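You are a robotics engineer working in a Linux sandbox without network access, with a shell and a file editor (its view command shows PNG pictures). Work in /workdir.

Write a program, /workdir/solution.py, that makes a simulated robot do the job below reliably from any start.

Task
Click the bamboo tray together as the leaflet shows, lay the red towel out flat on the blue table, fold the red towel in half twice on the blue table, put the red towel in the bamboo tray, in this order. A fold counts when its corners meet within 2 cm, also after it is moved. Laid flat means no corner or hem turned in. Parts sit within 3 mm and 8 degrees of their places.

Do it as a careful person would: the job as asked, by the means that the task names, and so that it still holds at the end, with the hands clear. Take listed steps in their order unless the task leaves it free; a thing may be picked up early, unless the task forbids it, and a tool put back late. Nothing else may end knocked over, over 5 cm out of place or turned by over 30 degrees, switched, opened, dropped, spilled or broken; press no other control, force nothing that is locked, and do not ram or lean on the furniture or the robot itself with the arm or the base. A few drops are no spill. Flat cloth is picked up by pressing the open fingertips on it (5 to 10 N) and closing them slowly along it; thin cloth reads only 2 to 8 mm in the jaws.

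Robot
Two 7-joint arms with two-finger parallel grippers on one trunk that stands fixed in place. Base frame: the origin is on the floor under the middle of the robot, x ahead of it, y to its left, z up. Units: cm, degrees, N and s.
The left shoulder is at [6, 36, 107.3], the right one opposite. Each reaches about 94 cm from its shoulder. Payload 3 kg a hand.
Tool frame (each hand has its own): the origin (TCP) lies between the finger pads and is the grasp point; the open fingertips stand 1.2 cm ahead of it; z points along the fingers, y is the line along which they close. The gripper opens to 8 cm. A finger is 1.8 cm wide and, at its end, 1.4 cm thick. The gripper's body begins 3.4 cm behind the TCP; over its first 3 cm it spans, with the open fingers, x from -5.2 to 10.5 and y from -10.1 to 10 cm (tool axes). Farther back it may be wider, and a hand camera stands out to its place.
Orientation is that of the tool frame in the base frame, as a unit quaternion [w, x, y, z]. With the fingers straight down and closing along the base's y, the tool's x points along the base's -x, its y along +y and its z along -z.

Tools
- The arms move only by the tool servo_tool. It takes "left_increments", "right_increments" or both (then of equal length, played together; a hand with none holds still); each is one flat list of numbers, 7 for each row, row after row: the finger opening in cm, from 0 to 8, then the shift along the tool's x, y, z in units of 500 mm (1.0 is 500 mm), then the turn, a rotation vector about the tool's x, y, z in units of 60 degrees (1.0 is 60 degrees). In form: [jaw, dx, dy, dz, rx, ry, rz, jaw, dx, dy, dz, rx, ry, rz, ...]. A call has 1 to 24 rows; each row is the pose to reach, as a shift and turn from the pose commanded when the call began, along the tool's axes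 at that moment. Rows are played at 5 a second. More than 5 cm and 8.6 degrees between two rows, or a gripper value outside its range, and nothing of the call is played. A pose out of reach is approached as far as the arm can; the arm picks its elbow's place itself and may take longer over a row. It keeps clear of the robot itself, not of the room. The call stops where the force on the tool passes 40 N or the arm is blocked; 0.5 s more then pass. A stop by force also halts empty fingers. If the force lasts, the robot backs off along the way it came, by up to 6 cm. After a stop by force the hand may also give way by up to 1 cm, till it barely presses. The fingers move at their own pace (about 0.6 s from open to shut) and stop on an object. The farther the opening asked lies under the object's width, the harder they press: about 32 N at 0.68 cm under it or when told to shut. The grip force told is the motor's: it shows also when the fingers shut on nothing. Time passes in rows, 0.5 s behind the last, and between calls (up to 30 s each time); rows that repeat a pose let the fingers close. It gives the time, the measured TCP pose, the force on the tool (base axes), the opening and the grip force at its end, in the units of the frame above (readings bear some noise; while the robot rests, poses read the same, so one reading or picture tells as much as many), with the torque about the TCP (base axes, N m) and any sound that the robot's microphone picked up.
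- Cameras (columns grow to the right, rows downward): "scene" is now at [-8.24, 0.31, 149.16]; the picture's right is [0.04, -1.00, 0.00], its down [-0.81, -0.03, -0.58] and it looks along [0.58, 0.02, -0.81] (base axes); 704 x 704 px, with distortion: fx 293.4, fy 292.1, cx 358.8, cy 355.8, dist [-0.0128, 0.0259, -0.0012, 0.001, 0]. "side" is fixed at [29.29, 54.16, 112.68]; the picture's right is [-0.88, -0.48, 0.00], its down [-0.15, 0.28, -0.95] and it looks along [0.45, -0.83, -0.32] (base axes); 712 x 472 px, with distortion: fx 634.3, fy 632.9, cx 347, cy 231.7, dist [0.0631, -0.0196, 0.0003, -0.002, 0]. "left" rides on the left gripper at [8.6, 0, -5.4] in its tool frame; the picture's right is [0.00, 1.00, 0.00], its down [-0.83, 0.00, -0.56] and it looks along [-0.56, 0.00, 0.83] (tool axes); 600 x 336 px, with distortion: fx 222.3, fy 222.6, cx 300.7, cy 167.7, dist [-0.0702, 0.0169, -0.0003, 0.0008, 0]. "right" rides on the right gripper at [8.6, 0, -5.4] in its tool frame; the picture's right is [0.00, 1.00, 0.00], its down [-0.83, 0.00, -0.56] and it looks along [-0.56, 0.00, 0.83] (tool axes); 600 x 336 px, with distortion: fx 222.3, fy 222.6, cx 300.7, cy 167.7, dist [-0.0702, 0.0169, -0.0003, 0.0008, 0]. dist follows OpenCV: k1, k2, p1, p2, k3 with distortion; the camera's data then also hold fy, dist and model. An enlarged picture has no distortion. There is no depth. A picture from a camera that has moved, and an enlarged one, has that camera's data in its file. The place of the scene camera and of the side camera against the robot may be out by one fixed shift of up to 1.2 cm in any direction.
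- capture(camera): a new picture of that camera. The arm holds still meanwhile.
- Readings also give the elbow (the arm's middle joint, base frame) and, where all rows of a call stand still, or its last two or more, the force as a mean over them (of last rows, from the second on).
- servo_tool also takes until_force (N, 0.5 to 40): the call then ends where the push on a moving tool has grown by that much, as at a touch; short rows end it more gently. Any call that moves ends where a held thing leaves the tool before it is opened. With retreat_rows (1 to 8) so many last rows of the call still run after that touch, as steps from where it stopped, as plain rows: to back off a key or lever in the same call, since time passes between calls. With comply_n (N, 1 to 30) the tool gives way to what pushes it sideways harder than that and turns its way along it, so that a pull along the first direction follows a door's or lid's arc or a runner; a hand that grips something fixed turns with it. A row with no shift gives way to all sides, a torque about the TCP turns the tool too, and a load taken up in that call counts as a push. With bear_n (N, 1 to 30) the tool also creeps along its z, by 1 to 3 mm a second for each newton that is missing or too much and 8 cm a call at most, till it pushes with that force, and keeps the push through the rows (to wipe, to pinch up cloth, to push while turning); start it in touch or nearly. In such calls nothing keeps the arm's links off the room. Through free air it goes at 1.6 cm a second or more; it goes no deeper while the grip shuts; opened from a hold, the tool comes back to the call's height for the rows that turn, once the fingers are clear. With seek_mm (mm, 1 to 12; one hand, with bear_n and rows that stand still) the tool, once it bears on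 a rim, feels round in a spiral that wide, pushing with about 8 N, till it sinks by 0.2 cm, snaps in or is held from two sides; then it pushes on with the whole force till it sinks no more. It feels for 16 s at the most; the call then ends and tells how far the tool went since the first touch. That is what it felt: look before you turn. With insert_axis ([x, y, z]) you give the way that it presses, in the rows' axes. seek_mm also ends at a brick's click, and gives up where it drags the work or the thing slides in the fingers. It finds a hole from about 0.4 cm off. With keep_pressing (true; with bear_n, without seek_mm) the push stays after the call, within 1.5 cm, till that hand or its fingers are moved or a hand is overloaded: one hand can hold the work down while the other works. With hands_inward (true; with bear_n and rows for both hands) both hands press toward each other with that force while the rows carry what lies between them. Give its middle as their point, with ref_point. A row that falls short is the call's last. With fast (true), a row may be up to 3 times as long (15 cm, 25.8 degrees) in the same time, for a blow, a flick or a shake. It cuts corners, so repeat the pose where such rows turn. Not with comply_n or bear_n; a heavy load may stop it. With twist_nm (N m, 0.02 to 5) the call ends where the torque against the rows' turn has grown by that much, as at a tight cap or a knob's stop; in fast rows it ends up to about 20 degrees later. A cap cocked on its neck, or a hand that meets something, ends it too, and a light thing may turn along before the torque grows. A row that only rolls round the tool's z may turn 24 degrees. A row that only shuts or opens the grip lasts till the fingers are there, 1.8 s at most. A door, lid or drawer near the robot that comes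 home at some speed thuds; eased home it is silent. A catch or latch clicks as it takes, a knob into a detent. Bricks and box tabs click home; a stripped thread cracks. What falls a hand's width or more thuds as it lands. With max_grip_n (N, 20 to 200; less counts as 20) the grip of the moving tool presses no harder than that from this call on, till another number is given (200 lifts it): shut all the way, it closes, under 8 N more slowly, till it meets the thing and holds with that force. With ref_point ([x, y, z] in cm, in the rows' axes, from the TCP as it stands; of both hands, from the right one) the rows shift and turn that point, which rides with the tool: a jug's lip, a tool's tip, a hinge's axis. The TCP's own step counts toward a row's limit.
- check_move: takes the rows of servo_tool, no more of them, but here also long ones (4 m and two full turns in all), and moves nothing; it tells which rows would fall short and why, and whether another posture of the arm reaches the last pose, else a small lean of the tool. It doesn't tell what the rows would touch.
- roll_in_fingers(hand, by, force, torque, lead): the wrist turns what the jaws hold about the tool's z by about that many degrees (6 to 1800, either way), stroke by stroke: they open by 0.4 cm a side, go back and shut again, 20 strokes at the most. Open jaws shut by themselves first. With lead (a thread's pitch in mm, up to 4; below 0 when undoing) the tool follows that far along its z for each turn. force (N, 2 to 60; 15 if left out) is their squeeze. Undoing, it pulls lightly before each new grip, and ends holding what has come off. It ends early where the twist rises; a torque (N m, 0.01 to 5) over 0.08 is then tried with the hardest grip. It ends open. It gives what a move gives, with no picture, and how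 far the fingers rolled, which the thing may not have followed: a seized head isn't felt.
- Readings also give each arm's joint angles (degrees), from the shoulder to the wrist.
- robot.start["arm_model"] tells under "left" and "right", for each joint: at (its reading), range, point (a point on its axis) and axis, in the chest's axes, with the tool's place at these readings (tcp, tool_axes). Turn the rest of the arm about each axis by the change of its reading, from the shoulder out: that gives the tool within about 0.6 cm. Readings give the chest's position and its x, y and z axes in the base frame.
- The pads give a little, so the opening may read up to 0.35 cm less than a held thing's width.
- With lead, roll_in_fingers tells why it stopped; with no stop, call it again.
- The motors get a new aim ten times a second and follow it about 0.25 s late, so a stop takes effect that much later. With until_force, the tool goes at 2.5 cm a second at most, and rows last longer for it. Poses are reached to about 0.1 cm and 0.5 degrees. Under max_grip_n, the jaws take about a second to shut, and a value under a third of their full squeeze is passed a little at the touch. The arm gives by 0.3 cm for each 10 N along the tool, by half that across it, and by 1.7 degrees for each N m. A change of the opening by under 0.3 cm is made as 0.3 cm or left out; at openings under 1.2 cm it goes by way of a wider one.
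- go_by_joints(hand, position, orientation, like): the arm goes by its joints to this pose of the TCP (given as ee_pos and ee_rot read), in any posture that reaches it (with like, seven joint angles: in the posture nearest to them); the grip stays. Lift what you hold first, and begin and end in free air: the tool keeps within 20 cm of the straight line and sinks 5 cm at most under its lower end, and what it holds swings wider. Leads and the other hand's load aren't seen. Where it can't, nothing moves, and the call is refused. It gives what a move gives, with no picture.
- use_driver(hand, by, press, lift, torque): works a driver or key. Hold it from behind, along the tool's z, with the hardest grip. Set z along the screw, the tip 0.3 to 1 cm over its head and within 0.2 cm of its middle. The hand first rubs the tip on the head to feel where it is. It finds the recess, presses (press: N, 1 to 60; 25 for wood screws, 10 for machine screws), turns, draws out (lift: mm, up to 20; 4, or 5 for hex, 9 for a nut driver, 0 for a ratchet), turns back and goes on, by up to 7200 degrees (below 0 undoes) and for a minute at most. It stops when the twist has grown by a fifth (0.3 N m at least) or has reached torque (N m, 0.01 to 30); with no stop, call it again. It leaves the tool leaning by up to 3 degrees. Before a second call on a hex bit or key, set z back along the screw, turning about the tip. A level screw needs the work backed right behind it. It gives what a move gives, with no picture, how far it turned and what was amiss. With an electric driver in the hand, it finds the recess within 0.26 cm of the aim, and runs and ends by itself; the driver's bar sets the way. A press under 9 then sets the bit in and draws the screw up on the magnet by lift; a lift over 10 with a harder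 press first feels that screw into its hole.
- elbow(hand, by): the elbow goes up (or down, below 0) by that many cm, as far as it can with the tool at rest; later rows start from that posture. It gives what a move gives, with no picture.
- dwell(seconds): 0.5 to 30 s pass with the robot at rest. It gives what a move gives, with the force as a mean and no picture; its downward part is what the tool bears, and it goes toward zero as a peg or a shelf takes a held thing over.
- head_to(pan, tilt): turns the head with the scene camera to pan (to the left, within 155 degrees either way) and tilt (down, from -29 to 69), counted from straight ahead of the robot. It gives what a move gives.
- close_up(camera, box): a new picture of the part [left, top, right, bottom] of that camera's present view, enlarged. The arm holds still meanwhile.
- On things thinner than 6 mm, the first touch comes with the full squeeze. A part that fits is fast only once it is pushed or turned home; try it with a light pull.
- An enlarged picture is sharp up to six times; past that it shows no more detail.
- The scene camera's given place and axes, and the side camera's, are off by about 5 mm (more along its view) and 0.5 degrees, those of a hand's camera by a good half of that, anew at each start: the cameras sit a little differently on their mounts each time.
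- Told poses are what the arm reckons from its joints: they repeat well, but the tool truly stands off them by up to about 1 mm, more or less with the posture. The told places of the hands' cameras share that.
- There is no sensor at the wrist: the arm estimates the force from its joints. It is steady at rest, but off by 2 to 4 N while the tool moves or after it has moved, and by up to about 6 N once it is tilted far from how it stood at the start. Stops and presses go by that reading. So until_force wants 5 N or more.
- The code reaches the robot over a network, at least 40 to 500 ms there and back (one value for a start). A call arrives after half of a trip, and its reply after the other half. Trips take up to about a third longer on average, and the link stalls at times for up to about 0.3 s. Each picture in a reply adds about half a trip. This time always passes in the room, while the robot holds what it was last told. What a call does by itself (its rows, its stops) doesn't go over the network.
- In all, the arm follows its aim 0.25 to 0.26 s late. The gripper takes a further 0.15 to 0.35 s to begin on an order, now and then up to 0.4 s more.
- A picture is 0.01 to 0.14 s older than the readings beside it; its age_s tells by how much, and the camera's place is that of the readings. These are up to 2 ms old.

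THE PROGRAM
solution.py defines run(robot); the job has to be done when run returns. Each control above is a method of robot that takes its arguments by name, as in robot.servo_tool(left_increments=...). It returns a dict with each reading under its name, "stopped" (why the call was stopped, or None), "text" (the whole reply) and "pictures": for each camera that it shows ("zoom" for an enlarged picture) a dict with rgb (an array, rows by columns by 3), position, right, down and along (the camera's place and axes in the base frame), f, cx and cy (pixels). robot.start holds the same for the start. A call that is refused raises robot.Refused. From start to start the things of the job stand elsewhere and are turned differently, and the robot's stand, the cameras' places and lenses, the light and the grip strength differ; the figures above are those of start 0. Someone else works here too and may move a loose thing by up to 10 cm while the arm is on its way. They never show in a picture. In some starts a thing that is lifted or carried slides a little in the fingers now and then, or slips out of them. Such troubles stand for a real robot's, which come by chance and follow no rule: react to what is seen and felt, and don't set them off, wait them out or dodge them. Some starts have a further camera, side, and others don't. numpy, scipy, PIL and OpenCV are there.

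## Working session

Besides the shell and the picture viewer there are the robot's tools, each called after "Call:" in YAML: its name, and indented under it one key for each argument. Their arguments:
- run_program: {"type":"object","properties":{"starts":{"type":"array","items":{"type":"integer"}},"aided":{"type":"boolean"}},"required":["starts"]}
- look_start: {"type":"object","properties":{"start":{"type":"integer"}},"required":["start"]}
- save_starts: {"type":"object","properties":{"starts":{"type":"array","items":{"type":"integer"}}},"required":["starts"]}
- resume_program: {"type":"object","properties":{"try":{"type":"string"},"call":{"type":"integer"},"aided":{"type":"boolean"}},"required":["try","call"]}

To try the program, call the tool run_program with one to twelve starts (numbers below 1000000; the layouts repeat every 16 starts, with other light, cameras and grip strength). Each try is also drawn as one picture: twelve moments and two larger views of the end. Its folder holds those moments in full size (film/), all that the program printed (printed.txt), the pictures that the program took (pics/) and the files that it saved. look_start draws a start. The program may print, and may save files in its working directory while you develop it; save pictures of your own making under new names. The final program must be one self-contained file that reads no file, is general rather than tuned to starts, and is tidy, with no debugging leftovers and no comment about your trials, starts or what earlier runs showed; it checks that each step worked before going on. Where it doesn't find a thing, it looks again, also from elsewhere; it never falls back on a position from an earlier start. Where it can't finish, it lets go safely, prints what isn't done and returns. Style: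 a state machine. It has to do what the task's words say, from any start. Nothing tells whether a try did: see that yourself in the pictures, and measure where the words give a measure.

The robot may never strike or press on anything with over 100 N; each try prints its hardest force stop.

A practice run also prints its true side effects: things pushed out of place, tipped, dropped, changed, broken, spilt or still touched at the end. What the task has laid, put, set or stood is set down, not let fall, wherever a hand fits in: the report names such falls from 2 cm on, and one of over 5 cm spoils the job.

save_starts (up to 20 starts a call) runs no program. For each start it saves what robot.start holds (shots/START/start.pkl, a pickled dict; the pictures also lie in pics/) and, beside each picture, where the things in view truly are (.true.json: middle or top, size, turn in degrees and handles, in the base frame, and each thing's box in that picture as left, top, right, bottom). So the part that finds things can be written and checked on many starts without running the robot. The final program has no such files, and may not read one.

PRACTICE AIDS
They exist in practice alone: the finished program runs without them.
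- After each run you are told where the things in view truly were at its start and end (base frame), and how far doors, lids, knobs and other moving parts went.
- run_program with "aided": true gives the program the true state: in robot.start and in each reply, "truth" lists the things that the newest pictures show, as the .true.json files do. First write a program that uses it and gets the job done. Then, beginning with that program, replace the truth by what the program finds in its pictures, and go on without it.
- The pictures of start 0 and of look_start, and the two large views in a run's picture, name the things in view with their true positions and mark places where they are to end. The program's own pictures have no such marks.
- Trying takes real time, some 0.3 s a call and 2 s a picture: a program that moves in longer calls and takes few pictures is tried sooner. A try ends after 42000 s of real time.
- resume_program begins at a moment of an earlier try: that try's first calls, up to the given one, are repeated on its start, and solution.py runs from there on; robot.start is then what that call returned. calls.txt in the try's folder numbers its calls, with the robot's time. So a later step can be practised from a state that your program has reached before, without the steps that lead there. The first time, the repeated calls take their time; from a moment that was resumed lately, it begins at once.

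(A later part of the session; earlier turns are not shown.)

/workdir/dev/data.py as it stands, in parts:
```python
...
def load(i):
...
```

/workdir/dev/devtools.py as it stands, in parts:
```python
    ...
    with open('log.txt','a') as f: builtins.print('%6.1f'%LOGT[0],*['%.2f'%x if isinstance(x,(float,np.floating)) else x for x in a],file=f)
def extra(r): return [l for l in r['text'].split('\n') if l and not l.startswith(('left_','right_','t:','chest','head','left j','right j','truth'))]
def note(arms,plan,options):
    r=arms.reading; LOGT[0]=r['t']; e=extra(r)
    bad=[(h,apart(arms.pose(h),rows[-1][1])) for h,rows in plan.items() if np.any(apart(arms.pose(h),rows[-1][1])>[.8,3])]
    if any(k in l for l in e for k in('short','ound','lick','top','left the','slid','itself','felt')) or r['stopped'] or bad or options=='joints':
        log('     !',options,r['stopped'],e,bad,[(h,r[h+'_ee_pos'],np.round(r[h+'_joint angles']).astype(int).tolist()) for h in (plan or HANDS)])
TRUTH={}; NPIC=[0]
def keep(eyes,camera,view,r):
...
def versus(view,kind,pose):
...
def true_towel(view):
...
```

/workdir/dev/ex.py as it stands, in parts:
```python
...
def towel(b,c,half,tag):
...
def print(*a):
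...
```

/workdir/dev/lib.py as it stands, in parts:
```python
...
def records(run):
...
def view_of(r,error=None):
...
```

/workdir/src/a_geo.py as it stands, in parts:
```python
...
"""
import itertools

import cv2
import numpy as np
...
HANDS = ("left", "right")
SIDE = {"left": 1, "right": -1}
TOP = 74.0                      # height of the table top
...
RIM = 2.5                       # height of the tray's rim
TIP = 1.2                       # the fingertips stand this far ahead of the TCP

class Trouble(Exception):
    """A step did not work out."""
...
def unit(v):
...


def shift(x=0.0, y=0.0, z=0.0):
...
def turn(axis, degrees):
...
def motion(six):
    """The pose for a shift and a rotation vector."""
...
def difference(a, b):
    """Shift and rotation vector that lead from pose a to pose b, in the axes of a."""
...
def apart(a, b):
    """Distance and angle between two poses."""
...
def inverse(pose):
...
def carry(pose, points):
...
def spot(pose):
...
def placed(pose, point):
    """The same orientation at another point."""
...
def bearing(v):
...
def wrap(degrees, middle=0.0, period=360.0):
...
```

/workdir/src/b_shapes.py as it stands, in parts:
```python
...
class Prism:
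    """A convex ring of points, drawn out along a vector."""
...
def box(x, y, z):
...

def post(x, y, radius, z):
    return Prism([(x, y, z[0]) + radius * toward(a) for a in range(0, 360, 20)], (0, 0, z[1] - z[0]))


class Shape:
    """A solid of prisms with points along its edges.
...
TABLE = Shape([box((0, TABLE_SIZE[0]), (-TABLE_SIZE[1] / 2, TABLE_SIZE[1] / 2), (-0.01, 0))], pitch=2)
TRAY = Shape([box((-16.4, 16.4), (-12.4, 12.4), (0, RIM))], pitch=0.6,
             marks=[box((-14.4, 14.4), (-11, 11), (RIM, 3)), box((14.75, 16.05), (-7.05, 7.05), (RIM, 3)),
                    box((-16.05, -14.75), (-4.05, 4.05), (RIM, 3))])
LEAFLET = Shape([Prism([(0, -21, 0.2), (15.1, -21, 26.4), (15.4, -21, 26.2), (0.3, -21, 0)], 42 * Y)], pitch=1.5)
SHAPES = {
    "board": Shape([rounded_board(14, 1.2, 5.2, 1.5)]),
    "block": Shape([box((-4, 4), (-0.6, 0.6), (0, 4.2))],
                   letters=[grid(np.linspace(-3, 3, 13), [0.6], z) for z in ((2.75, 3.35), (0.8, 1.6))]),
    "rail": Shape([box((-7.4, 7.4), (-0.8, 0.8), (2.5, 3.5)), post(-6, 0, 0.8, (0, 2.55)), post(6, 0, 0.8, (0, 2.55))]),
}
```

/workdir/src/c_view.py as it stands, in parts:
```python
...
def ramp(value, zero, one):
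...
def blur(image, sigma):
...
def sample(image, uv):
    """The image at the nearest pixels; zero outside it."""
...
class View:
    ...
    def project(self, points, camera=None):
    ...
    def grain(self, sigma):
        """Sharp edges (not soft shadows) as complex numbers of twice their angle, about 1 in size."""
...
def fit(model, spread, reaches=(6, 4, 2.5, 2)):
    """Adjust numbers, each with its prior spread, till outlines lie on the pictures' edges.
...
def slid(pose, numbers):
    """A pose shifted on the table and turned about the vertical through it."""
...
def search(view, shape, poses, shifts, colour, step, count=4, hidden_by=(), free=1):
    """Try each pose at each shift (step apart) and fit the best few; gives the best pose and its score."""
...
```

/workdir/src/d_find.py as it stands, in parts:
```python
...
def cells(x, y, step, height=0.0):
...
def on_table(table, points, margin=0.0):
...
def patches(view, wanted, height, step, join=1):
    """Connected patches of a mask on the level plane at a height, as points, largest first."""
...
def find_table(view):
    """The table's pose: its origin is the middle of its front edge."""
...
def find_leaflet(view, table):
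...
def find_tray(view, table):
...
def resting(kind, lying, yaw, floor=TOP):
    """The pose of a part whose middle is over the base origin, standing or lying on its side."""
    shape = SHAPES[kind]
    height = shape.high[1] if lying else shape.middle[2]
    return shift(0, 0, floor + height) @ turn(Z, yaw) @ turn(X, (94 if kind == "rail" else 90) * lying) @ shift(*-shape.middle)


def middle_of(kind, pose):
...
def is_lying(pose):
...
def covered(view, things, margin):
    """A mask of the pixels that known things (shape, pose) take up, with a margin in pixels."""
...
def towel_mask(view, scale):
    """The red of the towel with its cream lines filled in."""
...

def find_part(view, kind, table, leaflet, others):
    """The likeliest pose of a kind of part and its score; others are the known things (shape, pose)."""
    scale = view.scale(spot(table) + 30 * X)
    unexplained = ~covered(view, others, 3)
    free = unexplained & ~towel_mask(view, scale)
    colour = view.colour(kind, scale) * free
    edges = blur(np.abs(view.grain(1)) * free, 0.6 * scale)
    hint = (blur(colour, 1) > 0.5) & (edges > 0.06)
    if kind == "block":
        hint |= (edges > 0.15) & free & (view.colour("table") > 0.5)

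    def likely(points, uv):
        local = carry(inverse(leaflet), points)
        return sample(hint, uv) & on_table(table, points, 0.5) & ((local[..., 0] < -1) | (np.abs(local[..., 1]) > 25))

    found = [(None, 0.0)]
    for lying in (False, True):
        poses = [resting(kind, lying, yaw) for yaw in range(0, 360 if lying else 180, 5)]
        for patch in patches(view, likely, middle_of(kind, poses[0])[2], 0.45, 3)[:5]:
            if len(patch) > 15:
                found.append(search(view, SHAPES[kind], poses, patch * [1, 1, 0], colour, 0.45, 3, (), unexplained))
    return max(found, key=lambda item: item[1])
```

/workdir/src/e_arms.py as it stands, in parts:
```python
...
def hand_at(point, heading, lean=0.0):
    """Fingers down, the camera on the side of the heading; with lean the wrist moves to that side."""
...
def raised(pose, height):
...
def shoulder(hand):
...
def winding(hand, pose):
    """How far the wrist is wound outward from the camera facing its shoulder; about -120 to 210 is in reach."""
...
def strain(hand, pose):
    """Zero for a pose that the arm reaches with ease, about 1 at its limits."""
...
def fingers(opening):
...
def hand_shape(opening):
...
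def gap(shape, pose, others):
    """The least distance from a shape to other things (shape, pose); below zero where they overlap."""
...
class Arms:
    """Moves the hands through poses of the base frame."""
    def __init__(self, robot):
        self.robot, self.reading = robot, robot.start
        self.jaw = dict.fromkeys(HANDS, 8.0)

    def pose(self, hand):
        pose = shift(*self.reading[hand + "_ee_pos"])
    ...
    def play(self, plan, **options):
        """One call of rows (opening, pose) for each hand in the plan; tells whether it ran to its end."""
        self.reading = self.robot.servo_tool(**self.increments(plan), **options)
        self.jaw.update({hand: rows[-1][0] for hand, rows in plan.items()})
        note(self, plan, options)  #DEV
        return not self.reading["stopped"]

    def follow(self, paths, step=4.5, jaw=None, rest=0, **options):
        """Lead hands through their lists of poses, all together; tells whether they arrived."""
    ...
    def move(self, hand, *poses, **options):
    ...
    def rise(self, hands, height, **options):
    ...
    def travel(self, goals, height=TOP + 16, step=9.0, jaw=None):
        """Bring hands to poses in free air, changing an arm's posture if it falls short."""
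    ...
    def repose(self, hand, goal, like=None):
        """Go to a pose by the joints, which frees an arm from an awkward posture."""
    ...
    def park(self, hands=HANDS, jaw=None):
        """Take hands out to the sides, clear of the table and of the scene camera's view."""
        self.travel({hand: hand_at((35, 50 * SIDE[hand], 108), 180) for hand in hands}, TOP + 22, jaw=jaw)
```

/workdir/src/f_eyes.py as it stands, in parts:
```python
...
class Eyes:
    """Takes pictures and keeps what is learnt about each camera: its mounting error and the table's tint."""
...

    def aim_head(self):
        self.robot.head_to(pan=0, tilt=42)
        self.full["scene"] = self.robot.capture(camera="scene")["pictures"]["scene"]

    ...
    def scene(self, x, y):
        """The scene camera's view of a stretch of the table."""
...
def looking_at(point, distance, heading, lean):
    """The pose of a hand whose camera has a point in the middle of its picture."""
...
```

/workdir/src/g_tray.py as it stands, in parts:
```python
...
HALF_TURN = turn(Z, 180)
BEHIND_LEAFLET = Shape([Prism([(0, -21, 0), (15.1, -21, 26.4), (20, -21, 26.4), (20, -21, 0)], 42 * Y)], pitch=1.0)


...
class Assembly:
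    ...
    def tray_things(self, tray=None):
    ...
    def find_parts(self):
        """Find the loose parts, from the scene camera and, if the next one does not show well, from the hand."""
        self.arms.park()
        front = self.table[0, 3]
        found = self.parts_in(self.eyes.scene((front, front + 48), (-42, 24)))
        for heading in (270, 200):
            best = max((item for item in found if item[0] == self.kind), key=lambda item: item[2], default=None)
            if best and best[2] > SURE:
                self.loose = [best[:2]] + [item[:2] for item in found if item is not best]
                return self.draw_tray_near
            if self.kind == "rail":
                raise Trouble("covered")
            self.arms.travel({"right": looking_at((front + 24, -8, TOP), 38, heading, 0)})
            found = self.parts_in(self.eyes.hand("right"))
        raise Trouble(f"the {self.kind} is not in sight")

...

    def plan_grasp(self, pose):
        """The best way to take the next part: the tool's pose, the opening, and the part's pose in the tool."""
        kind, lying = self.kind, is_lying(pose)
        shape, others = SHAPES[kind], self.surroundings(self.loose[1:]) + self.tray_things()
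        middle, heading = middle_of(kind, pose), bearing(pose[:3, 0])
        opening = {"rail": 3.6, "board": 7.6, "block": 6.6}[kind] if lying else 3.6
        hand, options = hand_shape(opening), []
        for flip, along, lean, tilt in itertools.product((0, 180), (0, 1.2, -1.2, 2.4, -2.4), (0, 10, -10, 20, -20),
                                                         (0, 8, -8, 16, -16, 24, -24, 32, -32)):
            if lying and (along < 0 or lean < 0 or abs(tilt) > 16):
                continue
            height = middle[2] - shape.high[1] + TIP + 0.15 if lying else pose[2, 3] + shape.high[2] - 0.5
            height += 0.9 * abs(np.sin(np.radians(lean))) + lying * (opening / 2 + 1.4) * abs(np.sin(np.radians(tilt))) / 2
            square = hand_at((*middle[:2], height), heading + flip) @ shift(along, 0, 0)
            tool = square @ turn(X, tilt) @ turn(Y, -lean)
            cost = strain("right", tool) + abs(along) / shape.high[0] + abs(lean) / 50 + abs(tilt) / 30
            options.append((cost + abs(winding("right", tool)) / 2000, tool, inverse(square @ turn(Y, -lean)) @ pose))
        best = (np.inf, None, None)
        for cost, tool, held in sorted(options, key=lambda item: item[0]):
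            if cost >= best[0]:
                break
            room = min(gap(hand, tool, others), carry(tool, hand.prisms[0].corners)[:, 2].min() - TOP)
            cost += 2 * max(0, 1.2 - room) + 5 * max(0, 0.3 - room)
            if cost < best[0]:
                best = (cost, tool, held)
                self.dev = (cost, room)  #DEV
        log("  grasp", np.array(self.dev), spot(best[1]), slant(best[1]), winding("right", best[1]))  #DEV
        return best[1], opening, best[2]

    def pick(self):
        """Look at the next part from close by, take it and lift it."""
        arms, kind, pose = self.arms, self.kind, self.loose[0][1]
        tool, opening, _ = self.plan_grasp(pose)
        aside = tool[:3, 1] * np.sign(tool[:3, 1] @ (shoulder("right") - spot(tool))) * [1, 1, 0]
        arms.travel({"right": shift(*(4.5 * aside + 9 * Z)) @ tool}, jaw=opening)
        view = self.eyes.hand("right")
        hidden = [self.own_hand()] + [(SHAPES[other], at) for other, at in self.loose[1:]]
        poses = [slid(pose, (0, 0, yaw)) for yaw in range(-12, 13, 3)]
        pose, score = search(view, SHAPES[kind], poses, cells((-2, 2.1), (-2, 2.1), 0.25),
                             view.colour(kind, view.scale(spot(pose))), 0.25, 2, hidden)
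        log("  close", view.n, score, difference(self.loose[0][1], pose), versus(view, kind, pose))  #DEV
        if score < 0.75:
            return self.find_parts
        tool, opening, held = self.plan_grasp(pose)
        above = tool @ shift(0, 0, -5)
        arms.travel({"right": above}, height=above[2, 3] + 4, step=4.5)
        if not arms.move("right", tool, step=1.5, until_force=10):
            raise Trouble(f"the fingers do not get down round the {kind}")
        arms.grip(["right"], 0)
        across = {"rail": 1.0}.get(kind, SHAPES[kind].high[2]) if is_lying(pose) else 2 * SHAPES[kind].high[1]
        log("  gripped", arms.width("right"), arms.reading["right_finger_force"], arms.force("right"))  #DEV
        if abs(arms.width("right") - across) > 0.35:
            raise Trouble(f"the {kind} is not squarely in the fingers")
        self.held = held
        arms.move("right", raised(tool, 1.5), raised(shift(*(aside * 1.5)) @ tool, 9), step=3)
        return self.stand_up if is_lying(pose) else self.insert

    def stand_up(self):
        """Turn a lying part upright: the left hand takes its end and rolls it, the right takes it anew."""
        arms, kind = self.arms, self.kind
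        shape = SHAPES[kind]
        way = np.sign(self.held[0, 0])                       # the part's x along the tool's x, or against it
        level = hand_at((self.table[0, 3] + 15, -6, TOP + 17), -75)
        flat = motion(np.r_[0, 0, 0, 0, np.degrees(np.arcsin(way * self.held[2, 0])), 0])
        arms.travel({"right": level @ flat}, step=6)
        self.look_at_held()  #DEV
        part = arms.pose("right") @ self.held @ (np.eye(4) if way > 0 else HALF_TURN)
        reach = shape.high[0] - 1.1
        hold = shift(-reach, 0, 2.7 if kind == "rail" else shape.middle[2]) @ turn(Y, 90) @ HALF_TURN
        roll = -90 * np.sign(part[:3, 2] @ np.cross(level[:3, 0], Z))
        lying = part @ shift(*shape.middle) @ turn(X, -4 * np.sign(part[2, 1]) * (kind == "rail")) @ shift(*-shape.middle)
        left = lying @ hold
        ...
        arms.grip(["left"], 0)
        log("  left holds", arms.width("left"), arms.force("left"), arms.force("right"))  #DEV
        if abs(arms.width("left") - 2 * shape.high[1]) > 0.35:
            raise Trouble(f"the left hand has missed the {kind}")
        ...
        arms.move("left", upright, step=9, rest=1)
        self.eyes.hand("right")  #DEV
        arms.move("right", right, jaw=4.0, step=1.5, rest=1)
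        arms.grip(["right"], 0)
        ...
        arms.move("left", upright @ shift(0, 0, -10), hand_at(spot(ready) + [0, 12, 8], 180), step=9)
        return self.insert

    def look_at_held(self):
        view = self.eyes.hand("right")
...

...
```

```bash
cd /workdir && python3 - <<'E'
import re
def sub(f,a,b,n=1):
    s=open(f).read(); assert a in s,(f,a); open(f,'w').write(s.replace(a,b,n))
sub('src/a_geo.py','TIP = 1.2 ','FLOOR = 0.6                     # height of its floor and of its slots\' floors\nTIP = 1.2 ')
s=open('src/b_shapes.py').read()
i=s.index('TRAY = Shape'); j=s.index('LEAFLET =')
s=s[:i]+'''TRAY_BODY = box((-16.4, 16.4), (-12.4, 12.4), (0, RIM))
TRAY_HOLLOWS = [box((-14.4, 14.4), (-11, 11), (RIM, 3)), box((14.75, 16.05), (-7.05, 7.05), (RIM, 3)),
                box((-16.05, -14.75), (-4.05, 4.05), (RIM, 3))]
TRAY = Shape([TRAY_BODY], TRAY_HOLLOWS, pitch=0.6)
TRAY_WITH_PINS = Shape([TRAY_BODY] + [post(x, y, 0.3, (RIM, RIM + 1), 8) for x in (6, -6) for y in (11.7, -11.7)],
                       TRAY_HOLLOWS)
TRAY_WALLS = Shape([box((x - 1, x + 1), (-12.4, 12.4), (0, RIM)) for x in (15.4, -15.4)]
                   + [box((-16.4, 16.4), (y - 0.7, y + 0.7), (0, RIM + 1)) for y in (11.7, -11.7)], pitch=0.6)
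'''+s[j:]
s=s.replace('def post(x, y, radius, z):','def post(x, y, radius, z, sides=18):').replace('range(0, 360, 20)','range(0, 360, 360 // sides)')
s=s.replace('box((-7.4, 7.4), (-0.8, 0.8), (2.5, 3.5))','box((-7.35, 7.35), (-0.7, 0.7), (2.5, 3.5))')
s=s.replace('LEAFLET = Shape([Prism([(0, -21, 0.2)','BEHIND_LEAFLET = Shape([Prism([(0, -21, 0), (15.1, -21, 26.4), (20, -21, 26.4), (20, -21, 0)], 42 * Y)], pitch=1.0)\nLEAFLET = Shape([Prism([(0, -21, 0.2)')
open('src/b_shapes.py','w').write(s)

s=open('src/d_find.py').read()
i=s.index('def find_part(')
s=s[:i]+'''def in_tray(tray, points, margin=0.0):
    local = carry(inverse(tray), points)
    return (np.abs(local[..., 0]) < 14.4 - margin) & (np.abs(local[..., 1]) < 11 - margin)


def part_colour(view, kind, point, floor):
    """Where a view has the colour of a part; on bamboo the board shows only by being darker."""
    colour = view.colour(kind, view.scale(point))
    if floor > TOP + FLOOR / 2:
        around = sample(view.light, view.project(point + cells((-8, 8), (-8, 8), 0.5)))
        colour = colour * ramp(np.percentile(around, 70) - view.light, 0.15, 0.35)
    return colour


def find_part(view, kind, middle, floor, region, others):
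    """The likeliest pose of a kind of part in a region of a floor, and its score; others are known things."""
    scale = view.scale(middle)
    unexplained = ~covered(view, others, 3)
    free = unexplained & ~towel_mask(view, scale)
    colour = part_colour(view, kind, middle, floor) * free
    edges = blur(np.abs(view.grain(1)) * free, 0.6 * scale)
    hint = (blur(colour, 1) > 0.5) & (edges > 0.06)
    if kind == "block":
        hint |= (edges > 0.15) & free & (view.colour("table") > 0.5)
    found = [(None, 0.0)]
    for lying in (False, True):
        poses = [resting(kind, lying, yaw, floor) for yaw in range(0, 360 if lying else 180, 5)]
        for patch in patches(view, lambda points, uv: sample(hint, uv) & region(points),
                             middle_of(kind, poses[0])[2], 0.45, 3)[:5]:
            if len(patch) > 15:
                found.append(search(view, SHAPES[kind], poses, patch * [1, 1, 0], colour, 0.45, 3, (), unexplained))
    return max(found, key=lambda item: item[1])
'''
s=s.replace('height = shape.high[1] if lying','height = shape.high[1] - 0.03 * (kind == "rail") if lying') if 0 else s
open('src/d_find.py','w').write(s)

sub('src/e_arms.py','''        self.jaw = dict.fromkeys(HANDS, 8.0)
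''','''        self.jaw = dict.fromkeys(HANDS, 8.0)
        self.clicks = 0             # how often something was heard to click home
''')
sub('src/e_arms.py','''        note(self, plan, options)  #DEV
''','''        self.clicks += bool(re.search("heard:.*(snap|click)", self.reading["text"]))
        note(self, plan, options)  #DEV
''')
sub('src/a_geo.py','import itertools\n','import itertools\nimport re\n')
sub('src/e_arms.py','''        self.travel({hand: hand_at((35, 50 * SIDE[hand], 108), 180) for hand in hands}, TOP + 22, jaw=jaw)
''','''        goals = {hand: hand_at((35, 50 * SIDE[hand], 108), 180) for hand in hands}
        goals = {hand: goal for hand, goal in goals.items() if np.any(apart(self.pose(hand), goal) > [1, 3])}
        if goals:
            self.travel(goals, TOP + 22, jaw=jaw)
        for hand, goal in goals.items():
            if np.abs(self.reading[hand + "_joint angles"])[[0, 2, 4]].max() > 100:
                self.repose(hand, goal, list(self.robot.start[hand + "_joint angles"]))
''')
sub('src/f_eyes.py','''    def aim_head(self):
        self.robot.head_to(pan=0, tilt=42)''','''    def aim_head(self, pan, tilt):
        self.robot.head_to(pan=pan, tilt=tilt)''')
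sub('dev/devtools.py',"def extra(r): return [l for l in r['text'].split('\\n') if l and not l.startswith(('left_',","def extra(r): return [l[:110] for l in r['text'].split('\\n') if l and not l.startswith(('stops so far','left_',")
s=open('dev/devtools.py').read()
i=s.index("    if any(k in l"); j=s.index("TRUTH={}")
s=s[:i]+'''    expected=isinstance(options,dict) and ('until_force' in options or 'seek_mm' in options or 'bear_n' in options)
    if expected: e=[l for l in e if 'heard' in l or 'short' in l or 'left the' in l]; bad=[]
    if e or bad or options=='joints':
        log('     !',options,e,bad,[(h,r[h+'_ee_pos'],np.round(r[h+'_joint angles']).astype(int).tolist()) for h in (plan or HANDS)] if bad or options=='joints' else '')
'''+s[j:]
open('dev/devtools.py','w').write(s)
E
cat > src/g_place.py <<'E'


# ---------------------------------------------------------------- the workplace

# The leaflet's steps: the part and where it sits in the tray's frame.
SITES = [("board", shift(15.4, 0, FLOOR) @ turn(Z, 90)),
         ("block", shift(-15.4, 0, FLOOR) @ turn(Z, 90)),
         ("rail", shift(0, 11.7, RIM)),
         ("rail", shift(0, -11.7, RIM))]
SURE = 1.0                      # score of a thing that is seen well
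HALF_TURN = turn(Z, 180)


class Workplace:
    """What is known of the table and the things on it, and the states that find them."""

    def __init__(self, robot):
        self.arms = Arms(robot)
        self.eyes = Eyes(robot, self.arms)
        self.table = self.leaflet = self.tray = None
        self.seated = []            # indices of the sites that are done
        self.loose = []             # (kind, pose) of the parts on the table, the next one first
        self.held = None            # pose of the held part in the frame of the right tool

    @property
    def front(self):
        return self.table[0, 3]

    def seated_parts(self):
        return [(SHAPES[SITES[k][0]], self.tray @ SITES[k][1]) for k in self.seated]

    def surroundings(self, loose):
        return [(BEHIND_LEAFLET, self.leaflet)] + [(SHAPES[kind], pose) for kind, pose in loose]

    def own_hand(self):
        return Shape(fingers(self.arms.width("right")), pitch=2), self.arms.pose("right")

    def look_round(self):
        """Find the table, the leaflet and the tray with the scene camera."""
        self.arms.park(jaw=8.0)
        for pan, tilt in ((0, 42), (-12, 46), (8, 38)):
            self.eyes.aim_head(pan, tilt)
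            view = self.eyes.scene((26, 118), (-84, 74))
            self.table, table_score = find_table(view)
            self.leaflet, _ = find_leaflet(view, self.table)
            self.tray, tray_score = find_tray(view, self.table)
            log("table", table_score, spot(self.table), "tray", tray_score)  #DEV
            if table_score > 0.5 and tray_score > SURE:
                return self.calibrate
        raise Trouble("the table and the tray are not in sight")

    def tray_in(self, view, hidden_by=()):
        """The tray's pose in a view, near its last one or as far off as someone may have moved it."""
        found = [search(view, TRAY, [self.tray @ turn(Z, yaw) for yaw in np.linspace(-1.5 * reach, 1.5 * reach, count)],
                        cells((-reach, reach + 0.1), (-reach, reach + 0.1), step), view.colour("tray"), step, 1, hidden_by)
                 for reach, count, step in ((2, 5, 0.25), (12, 13, 0.6))]
        pose, score = max(found, key=lambda item: item[1])
        log("  tray in view", view.n, score, difference(self.tray, pose)[[0, 1, 5]], versus(view, "tray", pose))  #DEV
        if score < SURE:
            raise Trouble("the tray is not where it was")
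        return pose

    def follow_tray(self):
        """Check with the scene camera whether the tray still stands where it did."""
        x, y, _ = spot(self.tray)
        pose = self.tray_in(self.eyes.scene((x - 30, x + 30), (y - 30, y + 30)), self.seated_parts())
        if np.any(apart(pose, self.tray) > [0.8, 2]):
            self.tray = pose

    def calibrate(self):
        """Learn the mounting errors of the right hand's camera and the scene camera from the tray."""
        views, middle = [], np.minimum(spot(self.tray), [66, 99, 99])
        for distance, heading, lean, aside in ((40, 180, -10, (0, 4)), (28, 100, -15, (0, 0)),
                                               (28, 260, 10, (0, 0)), (20, 320, 0, (-8, 0))):
            self.arms.travel({"right": looking_at(middle + [*aside, RIM], distance, heading, lean)})
            views.append((self.eyes.hand("right"), [self.own_hand()]))
        self.tray = self.tray_in(*views[0])
        numbers, shares = fit(lambda n: [(view, view.told @ motion(n[:6]), TRAY, slid(self.tray, n[6:]), hidden)
                                         for view, hidden in views],
                              np.array([0.3, 0.3, 0.5, 0.35, 0.35, 0.35, 1, 1, 2]), (16, 10, 6, 4, 2.5, 1.5))
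        log("calibrated", numbers[:6], np.array(shares), versus(views[0][0], "tray", slid(self.tray, numbers[6:])))  #DEV
        if min(shares) < 0.5:
            return self.look_round
        self.eyes.error["right"], self.tray = numbers[:6], slid(self.tray, numbers[6:])
        self.arms.park(["right"])
        view = self.eyes.scene((26, 118), (-84, 74))
        numbers, shares = fit(lambda n: [(view, view.told @ motion(n[:6]), shape, pose, ()) for shape, pose in
                                         ((TRAY, self.tray), (TABLE, slid(self.table, n[6:])))],
                              np.array([0.9, 0.9, 0.9, 0.5, 0.5, 0.5, 2, 2, 0.2]), (9, 6, 4, 2.5, 1.5))
        log("scene", numbers[:6], np.array(shares), spot(slid(self.table, numbers[6:])))  #DEV
        if shares[0] < 0.5:
            return self.look_round
        self.eyes.error["scene"], self.table = numbers[:6], slid(self.table, numbers[6:])
        view.camera = view.told @ motion(numbers[:6])
        self.leaflet, _ = find_leaflet(view, self.table)
        self.calibrated = True
        return self.carry_on

    def way_is_clear(self, goal):
        way = np.r_[spot(goal)[:2] - spot(self.tray)[:2], wrap(bearing(goal[:3, 0]) - bearing(self.tray[:3, 0]))]
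        others = self.surroundings(self.loose)
        least = min(1.5, gap(TRAY, self.tray, others) - 0.1)
        return all(gap(TRAY, slid(self.tray, way * share), others) > least for share in np.linspace(0.1, 1, 10))

    def slide_tray(self, goal):
        """Take the tray by a side (its rail, once that is on) and slide it to a pose."""
        arms = self.arms
        grips = [shift(*spot(SITES[k][1])) @ hand_at((0, 0, 3.0 if k in self.seated else -0.2), heading)
                 for k in (2, 3) for heading in (0, 180)]
        swing = wrap(bearing(goal[:3, 0]) - bearing(self.tray[:3, 0]))
        others = self.surroundings(self.loose)

        def cost(grip):
            wound = abs(winding("right", goal @ grip) - winding("right", self.tray @ grip) - swing) > 120
            return 9 * wound + sum(strain("right", tray @ grip) + max(0, 1 - gap(hand_shape(4), tray @ grip, others))
                                   for tray in (self.tray, goal))

        grip = min(grips, key=cost)
        arms.travel({"right": raised(self.tray @ grip, 14)}, jaw=4.5)
        self.tray = self.tray_in(self.eyes.hand("right"), [self.own_hand(), *self.seated_parts()])
        arms.move("right", raised(self.tray @ grip, 3))
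        if not arms.move("right", self.tray @ grip, step=1.5, until_force=10):
            raise Trouble("the hand does not get down to the tray")
        arms.grip(["right"], 0)
        if abs(arms.width("right") - 1.4) > 0.35:
            raise Trouble("the tray is not in the fingers")
        way = np.r_[spot(goal)[:2] - spot(self.tray)[:2], wrap(bearing(goal[:3, 0]) - bearing(self.tray[:3, 0]))]
        arms.move("right", *(slid(self.tray, way * share) @ grip for share in np.linspace(0.1, 1, 10)), step=2)
        self.tray = slid(self.tray, way)
        arms.grip(["right"], 4.5)
        arms.rise(["right"], 14)
        self.tray = self.tray_in(self.eyes.hand("right"), [self.own_hand(), *self.seated_parts()])
E
python3 - <<'E'
s=open('/workdir/src/g_tray.py').read()
def part(a,b): return s[s.index(a):s.index(b)]
plan=part('    def plan_grasp','    def pick(')
plan=plan.replace('self.surroundings(self.loose[1:]) + self.tray_things()','self.surroundings(self.loose[1:]) + [(TRAY_WALLS, self.tray)] + self.seated_parts()')
stand=part('    def stand_up','    def look_at_held')
stand=stand.replace("        self.look_at_held()  #DEV\n","").replace('        self.eyes.hand("right")  #DEV\n','').replace('self.table[0, 3]','self.front')
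stand=stand.replace('return self.insert','return self.align')
new='''

# ---------------------------------------------------------------- putting the tray together

def top_grip(kind, along=0.0):
    """The tool in the frame of a standing part that it holds from above."""
    return hand_at((along, 0, SHAPES[kind].high[2] - 0.5), 0)


class Assembly(Workplace):
    """The states that click the parts into the tray. The right hand does the work, the left helps."""

    @property
    def kind(self):
        """The part of the leaflet's next step."""
        return next(kind for k, (kind, _) in enumerate(SITES) if k not in self.seated)

    def parts_in(self, view, inside=False):
        """The loose parts that a view shows on the table, or inside the tray, as (kind, pose, score)."""
        def on_open_table(points):
            local = carry(inverse(self.leaflet), points)
            return on_table(self.table, points, 0.5) & ((local[..., 0] < -1) | (np.abs(local[..., 1]) > 25))

        where = ((spot(self.tray), TOP + FLOOR, lambda points: in_tray(self.tray, points)) if inside
                 else (spot(self.table) + 30 * X, TOP, on_open_table))
        found, known = [], self.seated_parts() + [(TRAY, self.tray)] * (not inside)
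        for kind in sorted((SITES[k][0] for k in range(len(SITES)) if k not in self.seated), key="block".__eq__):
            pose, score = find_part(view, kind, *where, known)
            if kind == self.kind or score < 1: log("  seen", view.n, kind, score, *(() if pose is None else (spot(pose), is_lying(pose), versus(view, kind, pose))))  #DEV
            if score > 0.7:
                found.append((kind, pose, score))
                known = known + [(SHAPES[kind], pose)]
        return found

    def views_of_parts(self):
        """Ever wider looks for the parts, each with whether it is into the tray."""
        (x, y, _), front, middle = spot(self.tray), self.front, self.table[1, 3]
        yield self.eyes.scene((front, front + 48), (middle - 36, middle + 26)), False
        yield self.eyes.scene((x - 22, x + 22), (y - 22, y + 22)), True
        for aside in (-36, 36):
            yield self.eyes.scene((front, front + 60), (middle + aside - 32, middle + aside + 32)), False
        for heading in (270, 200) if self.kind != "rail" else ():
            self.arms.travel({"right": looking_at((front + 26, middle - 6, TOP), 38, heading, 0)})
            yield self.eyes.hand("right"), False

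    def find_parts(self):
        """Find the next part; if it shows nowhere, the towel may lie on it."""
        self.arms.park(jaw=8.0)
        self.follow_tray()
        self.loose = []
        for view, inside in self.views_of_parts():
            for kind, pose, score in sorted(self.parts_in(view, inside), key=lambda item: -item[2]):
                rest = [(other, at) for other, at in self.loose
                        if np.linalg.norm(middle_of(other, at) - middle_of(kind, pose)) > 2.5]
                wanted = kind == self.kind and score > SURE and not self.by_towel(view, kind, pose)
                if wanted and not (rest and rest[0][0] == kind and self.found):
                    self.loose, self.found = [(kind, pose)] + rest, True
                else:
                    self.loose = rest + [(kind, pose)]
            if self.found:
                self.found = False
                return self.draw_tray_near
        return self.draw_towel_aside

    found = False

    @staticmethod
    def by_towel(view, kind, pose):
        """Whether fingers that take a lying part would come down on the towel."""
        middle = middle_of(kind, pose)
        reach = {"rail": 3.4}.get(kind, 5.4)
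        tips = middle + cells((-2, 2.1), (-reach, reach), 0.4, -0.6) @ turn(Z, bearing(pose[:3, 0]))[:3, :3].T
        return is_lying(pose) and sample(towel_mask(view, view.scale(middle)), view.project(tips)).mean() > 0.03

    def draw_tray_near(self):
        """Slide the tray toward the robot if its far side is out of easy reach."""
        def effort(tray):
            return max(min(strain("right", tray @ site @ flip @ top_grip(kind)) for flip in (np.eye(4), HALF_TURN))
                       for k, (kind, site) in enumerate(SITES) if k not in self.seated)

        log("  effort", effort(self.tray))  #DEV
        if effort(self.tray) > 0.05 and not in_tray(self.tray, spot(self.loose[0][1])):
            options = [(3 * effort(tray) + 0.02 * np.linalg.norm(way), tray)
                       for way in cells((-20, 0), (-6, 7), 2.0) for tray in [shift(*way) @ self.tray]
                       if on_table(self.table, carry(tray, TRAY_BODY.corners), 1).all()]
            for cost, tray in sorted(options, key=lambda item: item[0]):
                if cost < 3 * effort(self.tray) and self.way_is_clear(tray):
                    log("  slide", spot(self.tray), spot(tray), effort(tray))  #DEV
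                    self.slide_tray(tray)
                    break
        return self.pick

'''+plan+'''    def pick(self):
        """Look at the next part from close by, take it and lift it."""
        arms, kind, pose = self.arms, self.kind, self.loose[0][1]
        tool, opening, _ = self.plan_grasp(pose)
        aside = tool[:3, 1] * np.sign(tool[:3, 1] @ (shoulder("right") - spot(tool))) * [1, 1, 0]
        arms.travel({"right": shift(*(4.5 * aside + 9 * Z)) @ tool}, jaw=opening)
        view = self.eyes.hand("right")
        hidden = [self.own_hand()] + [(SHAPES[other], at) for other, at in self.loose[1:]]
        colour = part_colour(view, kind, spot(pose), TOP + FLOOR * in_tray(self.tray, spot(pose)))
        pose, score = search(view, SHAPES[kind], [slid(pose, (0, 0, yaw)) for yaw in range(-12, 13, 3)],
                             cells((-2, 2.1), (-2, 2.1), 0.25), colour, 0.25, 2, hidden)
        log("  close", view.n, score, difference(self.loose[0][1], pose)[[0, 1, 5]], versus(view, kind, pose))  #DEV
        if score < 0.75:
            return self.find_parts
        tool, opening, held = self.plan_grasp(pose)
        above = tool @ shift(0, 0, -5)
        arms.travel({"right": above}, height=above[2, 3] + 4, step=4.5)
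        if not arms.move("right", tool, step=1.5, until_force=10):
            raise Trouble(f"the fingers do not get down round the {kind}")
        arms.grip(["right"], 0)
        across = {"rail": 1.0}.get(kind, SHAPES[kind].high[2]) if is_lying(pose) else 1.3
        log("  gripped", arms.width("right"), arms.reading["right_finger_force"], arms.force("right"))  #DEV
        if abs(arms.width("right") - across) > 0.35:
            arms.grip(["right"], opening)
            raise Trouble(f"the {kind} is not squarely in the fingers")
        self.held = held
        arms.move("right", raised(tool, 1.5), raised(shift(*(aside * 1.5)) @ tool, 9), step=3)
        self.check_hold()
        return self.stand_up if is_lying(pose) else self.align

    def check_hold(self):
        if self.arms.width("right") < 0.6:
            raise Trouble(f"the {self.kind} has slipped out of the fingers")

'''+stand.replace('2 * shape.high[1]','1.3')+'''    def held_in(self, view):
        """The held part's pose in the tool as the hand's camera shows it; it may have slid in the fingers."""
        tool, hidden, fits = self.arms.pose("right"), [self.own_hand()], []
        for along, pitch in itertools.product((0, 0.3, -0.3, 0.9, -0.9), (0, 8, -8)):
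            def held(n):
                return motion([along + n[0], n[1], n[2], 0, pitch + n[3], 0]) @ self.held

            numbers, (share,) = fit(lambda n: [(view, view.camera, SHAPES[self.kind], tool @ held(n), hidden)],
                                    np.array([0.5, 0.1, 0.4, 3] if pitch else [0.5, 0.1, 0.1, 0.25]), (14, 6, 3, 2))
            fits.append((share - 0.02 * abs(along) - 0.12 * bool(pitch), held(numbers)))
        share, held = max(fits, key=lambda item: item[0])
        log("  held", view.n, share, difference(np.eye(4), held @ inverse(self.held))[[0, 1, 2, 4]], "before", versus(view, self.kind, tool @ self.held), "after", versus(view, self.kind, tool @ held))  #DEV
        pickle.dump((view.n, self.kind, self.held, self.tray), open("held.pkl", "ab"))  #DEV
        if share < 0.4:
            raise Trouble(f"the {self.kind} sits askew in the fingers")
        return held

    def align(self):
        """Carry the held part to its place, and see from high and from low how the tray and the part stand."""
        arms, kind = self.arms, self.kind

        def cost(item):
            tool = self.tray @ item[1] @ inverse(self.held)
            crowded = max(0, 1 - gap(hand_shape(2), tool, self.surroundings(self.loose[1:])))
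            unwinding = abs(winding("right", tool) - winding("right", arms.pose("right")))
            return strain("right", tool) + 3 * crowded + unwinding / 900

        def look(aside, height):
            inward = unit((spot(self.tray) - spot(self.tray @ site)) * [1, 1, 0])
            goal = placed(self.tray @ site, spot(self.tray @ site) * [1, 1, 0] + aside * inward + (TOP + RIM + height) * Z)
            arms.travel({"right": goal @ inverse(self.held)}, height=TOP + 13, step=6)
            self.check_hold()
            return self.eyes.hand("right")

        def hidden():
            return [self.own_hand(), (SHAPES[kind], arms.pose("right") @ self.held), *self.seated_parts()]

        self.site = min(((k, site @ flip) for k, (other, site) in enumerate(SITES) for flip in (np.eye(4), HALF_TURN)
                         if other == kind and k not in self.seated), key=cost)
        site = self.site[1]
        self.tray = self.tray_in(look(10, 12), hidden())
        view = look(4, 3.5)
        self.held = self.held_in(view)
        numbers, (share,) = fit(lambda n: [(view, view.camera, TRAY_WITH_PINS, slid(self.tray, n), hidden())],
                                np.array([0.2, 0.2, 0.5]), (6, 4, 2.5, 2))
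        self.tray = slid(self.tray, numbers)
        log("  low", share, numbers, versus(view, "tray", self.tray))  #DEV
        return self.insert if share > 0.4 else self.align

    def lower(self, goal):
        """Lower the held part gently; where it lands on a rim it feels for the hole. Gives its shift aside."""
        arms = self.arms
        if arms.move("right", goal, step=0.2, until_force=6):
            log("  eased", difference(goal, arms.pose("right")), arms.force("right"))  #DEV
            return np.zeros(3)
        log("  touched", difference(goal, arms.pose("right")), arms.force("right"))  #DEV
        arms.play({"right": [(0, arms.pose("right"))] * 3}, bear_n=8, seek_mm=3,
                  insert_axis=(-arms.pose("right")[2, :3]).tolist())
        log("  sought", difference(goal, arms.pose("right")), arms.force("right"), extra(arms.reading))  #DEV
        if arms.pose("right")[2, 3] > goal[2, 3] + 0.3:
            raise Trouble(f"the {self.kind} does not find its way in")
        return (spot(arms.pose("right")) - spot(goal)) * [1, 1, 0]

    def enter_slot(self, site):
        """Dip one corner into the slot, bring it up against the slot's end and swing the rest in after it."""
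        arms, length = self.arms, SHAPES[self.kind].high[0]
        grip = inverse(self.held)
        end = np.sign(grip[0, 3] + 0.5 * grip[0, 0])

        def dipped(depth, back, pitch=np.degrees(0.6 / length)):
            return (site @ shift(end * (length - back), 0, RIM - FLOOR - depth) @ turn(Y, end * pitch)
                    @ shift(-end * length, 0, 0) @ grip)

        arms.move("right", dipped(-1.5, 0.6), dipped(-0.5, 0.6), step=2, rest=2)
        site = site @ shift(0, site[:3, 1] @ self.lower(dipped(0.6, 0.6)), 0)
        arms.move("right", dipped(0.6, 0.5), dipped(0.6, -0.2), step=0.25)
        log("  slid", difference(dipped(0.6, -0.2), arms.pose("right")), arms.force("right"))  #DEV
        arms.move("right", *(dipped(0.6, -0.2, np.degrees(rise / length)) for rise in np.linspace(0.5, 0, 6)),
                  until_force=12)
        log("  swung", difference(dipped(0.6, -0.2, 0), arms.pose("right")), arms.force("right"))  #DEV
        self.lower(dipped(1.1, -0.15, 0))

    def insert(self):
        """Ease the held part in and press it home till it is heard to click."""
        arms, kind, clicks = self.arms, self.kind, self.arms.clicks
        index, site = self.site[0], self.tray @ self.site[1]
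        home = site @ inverse(self.held)
        if kind == "rail":
            arms.move("right", raised(home, 2.5), raised(home, 1.5), step=2, rest=2)
            self.lower(raised(home, 0.5))
        else:
            self.enter_slot(site)
        for force in (15, 30, None):
            if arms.clicks > clicks:
                break
            if force:
                arms.play({"right": [(0, arms.pose("right"))] * 6}, bear_n=force)
            else:
                arms.move("right", raised(arms.pose("right"), -2), step=0.4)
            log("  pressed", force, difference(home, arms.pose("right")), arms.force("right"))  #DEV
        if arms.clicks == clicks:
            raise Trouble(f"the {kind} has not clicked home")
        arms.grip(["right"], 4.0)
        self.held = None
        self.seated.append(index)
        arms.rise(["right"], 8)
        view = self.eyes.hand("right")  #DEV
        log("  seated", view.n, versus(view, kind, site), versus(view, "tray", self.tray))  #DEV
        return self.carry_on

    def put_part_down(self):
        """Set a part that a hand still holds down in the tray, or under the left hand on the table."""
        arms = self.arms
        holding = [hand for hand in HANDS if arms.jaw[hand] == 0 and arms.width(hand) > 0.6]
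        if "right" in holding and self.held is not None:
            if arms.pose("left")[2, 2] > -0.5:
                arms.grip(["left"], 5.0)
                arms.move("left", arms.pose("left") @ shift(0, 0, -12))
            arms.move("right", raised(arms.pose("right"), 4), step=1)
            if arms.width("right") > 0.6 and arms.reading["stopped"] is None:
                heading = wrap(bearing(self.tray[:3, 0]), 200, 180)
                arms.travel({"right": hand_at(spot(self.tray) + 9 * Z, heading)}, height=TOP + 14, step=6)
            holding = ["right"]
        for hand in holding[::-1]:
            arms.move(hand, placed(arms.pose(hand), [*spot(arms.pose(hand))[:2], TOP + 1.5]), step=0.5, until_force=6)
            arms.grip([hand], min(8.0, arms.width(hand) + 2.5))
            arms.move(hand, arms.pose(hand) @ shift(0, 0, -6), step=2)
        self.held = None
'''
open('/workdir/src/h_assembly.py','w').write(new)
E
mv src/g_tray.py dev/g_tray_old.py
cat > src/i_towel.py <<'E'


# ---------------------------------------------------------------- the towel

PINCH_HEIGHT = TOP + 1.9        # of the TCP, just before the fingertips meet flat cloth


class Laundry(Workplace):
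    """The states that lay the towel flat, fold it and put it in the tray."""

    def pinch(self, goals):
        """Press open fingertips on the cloth and shut them; tells whether every hand has cloth."""
        arms = self.arms
        arms.travel({hand: raised(goal, 6) for hand, goal in goals.items()}, jaw=4.5)
        waiting = dict(goals)
        for _ in range(3):
            arms.follow({hand: [goal] for hand, goal in waiting.items()}, step=3)
            arms.play({hand: [(opening, arms.pose(hand)) for opening in (4.5, 4.5, 4.5, 2.5, 0)] for hand in waiting},
                      bear_n=8)
            log("  pinch", [(h, spot(arms.pose(h)), arms.width(h)) for h in waiting])  #DEV
            waiting = {hand: goal for hand, goal in waiting.items() if arms.width(hand) < 0.1}
            if not waiting:
                return True
            arms.follow({hand: [raised(goal, 2)] * 5 for hand, goal in waiting.items()}, jaw=4.5)
        return False

    def let_go(self, hands, way):
        """Open a little and stroke the pinched ridge out along the way the cloth was drawn."""
        self.arms.grip(hands, 1.6)
        self.arms.follow({hand: [shift(*(4 * way + 0.5 * Z)) @ self.arms.pose(hand)] for hand in hands}, step=1.5)
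        self.arms.rise(hands, 12)

    def draw_towel_aside(self):
        """Draw the towel to the left by its left edge, to bare what lies under it."""
        arms = self.arms
        arms.park()
        view = self.eyes.scene((self.front - 4, self.front + 60), (-25, 75))
        log("  towel", true_towel(view))  #DEV
        mask = towel_mask(view, view.scale(spot(self.table) + 30 * X))
        cloth = patches(view, lambda points, uv: sample(mask, uv) & on_table(self.table, points, 1), TOP, 0.5)
        if not cloth:
            raise Trouble(f"neither the {self.kind} nor the towel is in sight")
        strip = cloth[0][np.abs(cloth[0][:, 0] - np.median(cloth[0][:, 0])) < 3]
        goal = hand_at((strip[:, 0].mean(), strip[:, 1].max() - 3.5, PINCH_HEIGHT), 180)
        if not self.pinch({"left": goal}):
            raise Trouble("the towel does not come up in the fingers")
        arms.move("left", raised(goal, 0.6), shift(0, 11, 0.6) @ goal, shift(0, 12, 0) @ goal, step=2.5)
        self.let_go(["left"], Y)
        arms.park()
        log("  towel", true_towel(self.eyes.scene((self.front - 4, self.front + 60), (-25, 75))))  #DEV
        return self.find_parts
E
cat > src/z_job.py <<'E'


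# ---------------------------------------------------------------- the job

class Job(Assembly, Laundry):
    """The state machine: each state is a method that gives the next state, or None at the end."""

    calibrated = False

    def carry_on(self):
        """Go on with the first step that is not done yet."""
        if not self.calibrated:
            return self.look_round
        if len(self.seated) < len(SITES):
            return self.find_parts
        return None

    def recover(self):
        """Put down what the hands hold and take them out of the way."""
        self.put_part_down()
        self.arms.park(jaw=8.0)
        return self.carry_on

    def work(self):
        state, visits = self.carry_on, collections.Counter()
        while state:
            key = state.__name__, len(self.seated)
            visits[key] += 1
            if state != self.carry_on: log("==", *key)  #DEV
            if visits[key] > LIMIT:
                break
            try:
                state = state()
            except (Trouble, self.arms.robot.Refused) as trouble:
                print(f"{state.__name__}: {trouble}")
                log("TROUBLE", trouble)  #DEV
                state = self.recover


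LIMIT = 5


def run(robot):
    Job(robot).work()
E
sed -i 's/^import itertools/import collections\nimport itertools/' src/a_geo.py
cat > dev/x1.py <<'E'
def run(robot):
    import time
    t=time.time()
    try: Job(robot).work()
    except Exception as e: log(traceback.format_exc()[-700:])
    log('END real',time.time()-t,'cpu',time.process_time())
E
cat >> dev/lib.py <<'E'
def log(*a): print(*['%.2f'%x if isinstance(x,(float,np.floating)) else x for x in a])
exec(open('/workdir/dev/devtools.py').read().split('DEVNAMES')[0].join(['','']) if 0 else 'DEVNAMES'+open('/workdir/dev/devtools.py').read().split('DEVNAMES',1)[1])
def held_records(run):
    H={}
    with open(run+'/held.pkl','rb') as f:
        while True:
            try: h=pickle.load(f); H[h[0]]=h
            except EOFError: return H
class FakeArms:
    def __init__(s,r): s.r=r
    def pose(s,h): return s.r['pose'][h]
    def width(s,h): return s.r['width'][h]
E
cat > dev/t17.py <<'E'
from lib import *
import time
os.chdir('/tmp')
run='/workdir/runs/016_start2'; R=records(run); H=held_records(run); err,tray=pickle.load(open('/workdir/dev/cal3.pkl','rb'))
for k,seated in ((9,[]),(14,[0]),(21,[0,1]),(28,[0,1,2])):
    j=Assembly.__new__(Assembly); j.arms=FakeArms(R[k]); j.seated=seated; j.held=H[k][2]; j.tray=tray; v=view_of(R[k],err)
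    t=time.time(); j.held=j.held_in(v); t1=time.time()
    hid=[j.own_hand(),(SHAPES[j.kind],j.arms.pose('right')@j.held)]
    n,s=fit(lambda n:[(v,v.camera,TRAY_WITH_PINS,slid(j.tray,n),hid)],np.array([.2,.2,.5]),(6,4,2.5,2)); print(n,s,versus(v,'tray',slid(j.tray,n)),t1-t,time.time()-t1)
for k in (2,3,4,5,6,23):
    j.arms=FakeArms(R[k]); t=time.time(); j.tray=slid(tray,(5,-7,10)); 
    try: j.tray_in(view_of(R[k],err if k!=6 else R[7]['error']),[j.own_hand()])
    except Trouble as e: print(e)
    print(time.time()-t)
E
python3 dev/t17.py; python3 dev/build.py x1.py
```

```text
  held 9 0.72 [-0.1   0.07 -0.04 -0.03] before err [0.13 0.01 0.03] yaw -0.1 tilt 0/0.2 after err [0.23 0.08 0.07] yaw -0.1 tilt 0/0.2
[-0.04  0.01  0.14] [np.float64(0.9282540822632709)] err [ 0.1   0.02 -0.07] yaw 0.2 tilt 0/0.0 0.2392127513885498 0.022185087203979492
  held 14 0.88 [-0.02  0.07  0.07  0.  ] before err [ 0.12 -0.    0.  ] yaw -0.1 tilt 1/0.1 after err [ 0.14  0.07 -0.07] yaw -0.1 tilt 1/0.1
[ 0.02  0.02 -0.08] [np.float64(0.8683407787275365)] err [ 0.07 -0.04 -0.07] yaw -0.0 tilt 0/0.0 0.22368669509887695 0.018564462661743164
  held 21 0.73 [ 0.12 -0.01  0.13 -0.24] before err [-0.09 -0.04 -0.06] yaw -0.5 tilt 0/0.0 after err [ 0.02 -0.03 -0.19] yaw -0.5 tilt 0/0.2
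[-0.19 -0.14 -0.52] [np.float64(0.7942214824071419)] err [ 0.04  0.01 -0.07] yaw -0.5 tilt 0/0.0 0.23051786422729492 0.0262451171875
  held 28 0.74 [ 0.14  0.09  0.11 -0.21] before err [-0.18  0.03 -0.04] yaw 0.1 tilt 1/0.2 after err [-0.04 -0.06 -0.15] yaw 0.1 tilt 1/0.0
[ 0.02 -0.23 -0.74] [np.float64(0.7568948258102843)] err [ 0.04 -0.   -0.07] yaw -0.7 tilt 0/0.0 0.2367539405822754 0.024947404861450195
  tray in view 2 1.63 [  8.49  -1.4  -10.  ] err [ 0.07  0.01 -0.07] yaw 0.0 tilt 0/0.0
1.1041927337646484
  tray in view 3 1.67 [  8.47  -1.42 -10.  ] err [ 0.05 -0.01 -0.07] yaw 0.0 tilt 0/0.0
0.9057834148406982
  tray in view 4 1.61 [ 8.49 -1.42 -9.98] err [ 0.08 -0.01 -0.07] yaw 0.1 tilt 0/0.0
0.8189458847045898
  tray in view 5 1.44 [  8.48  -1.43 -10.03] err [ 0.06 -0.01 -0.07] yaw 0.0 tilt 0/0.0
0.646080493927002
  tray in view 6 1.62 [  8.32  -1.45 -10.11] err [-0.09 -0.06 -0.07] yaw -0.1 tilt 0/0.0
1.2634329795837402
  tray in view 23 1.02 [  6.76   0.65 -10.36] err [-1.83  1.6  -0.07] yaw -0.3 tilt 0/0.0
0.6075239181518555
```

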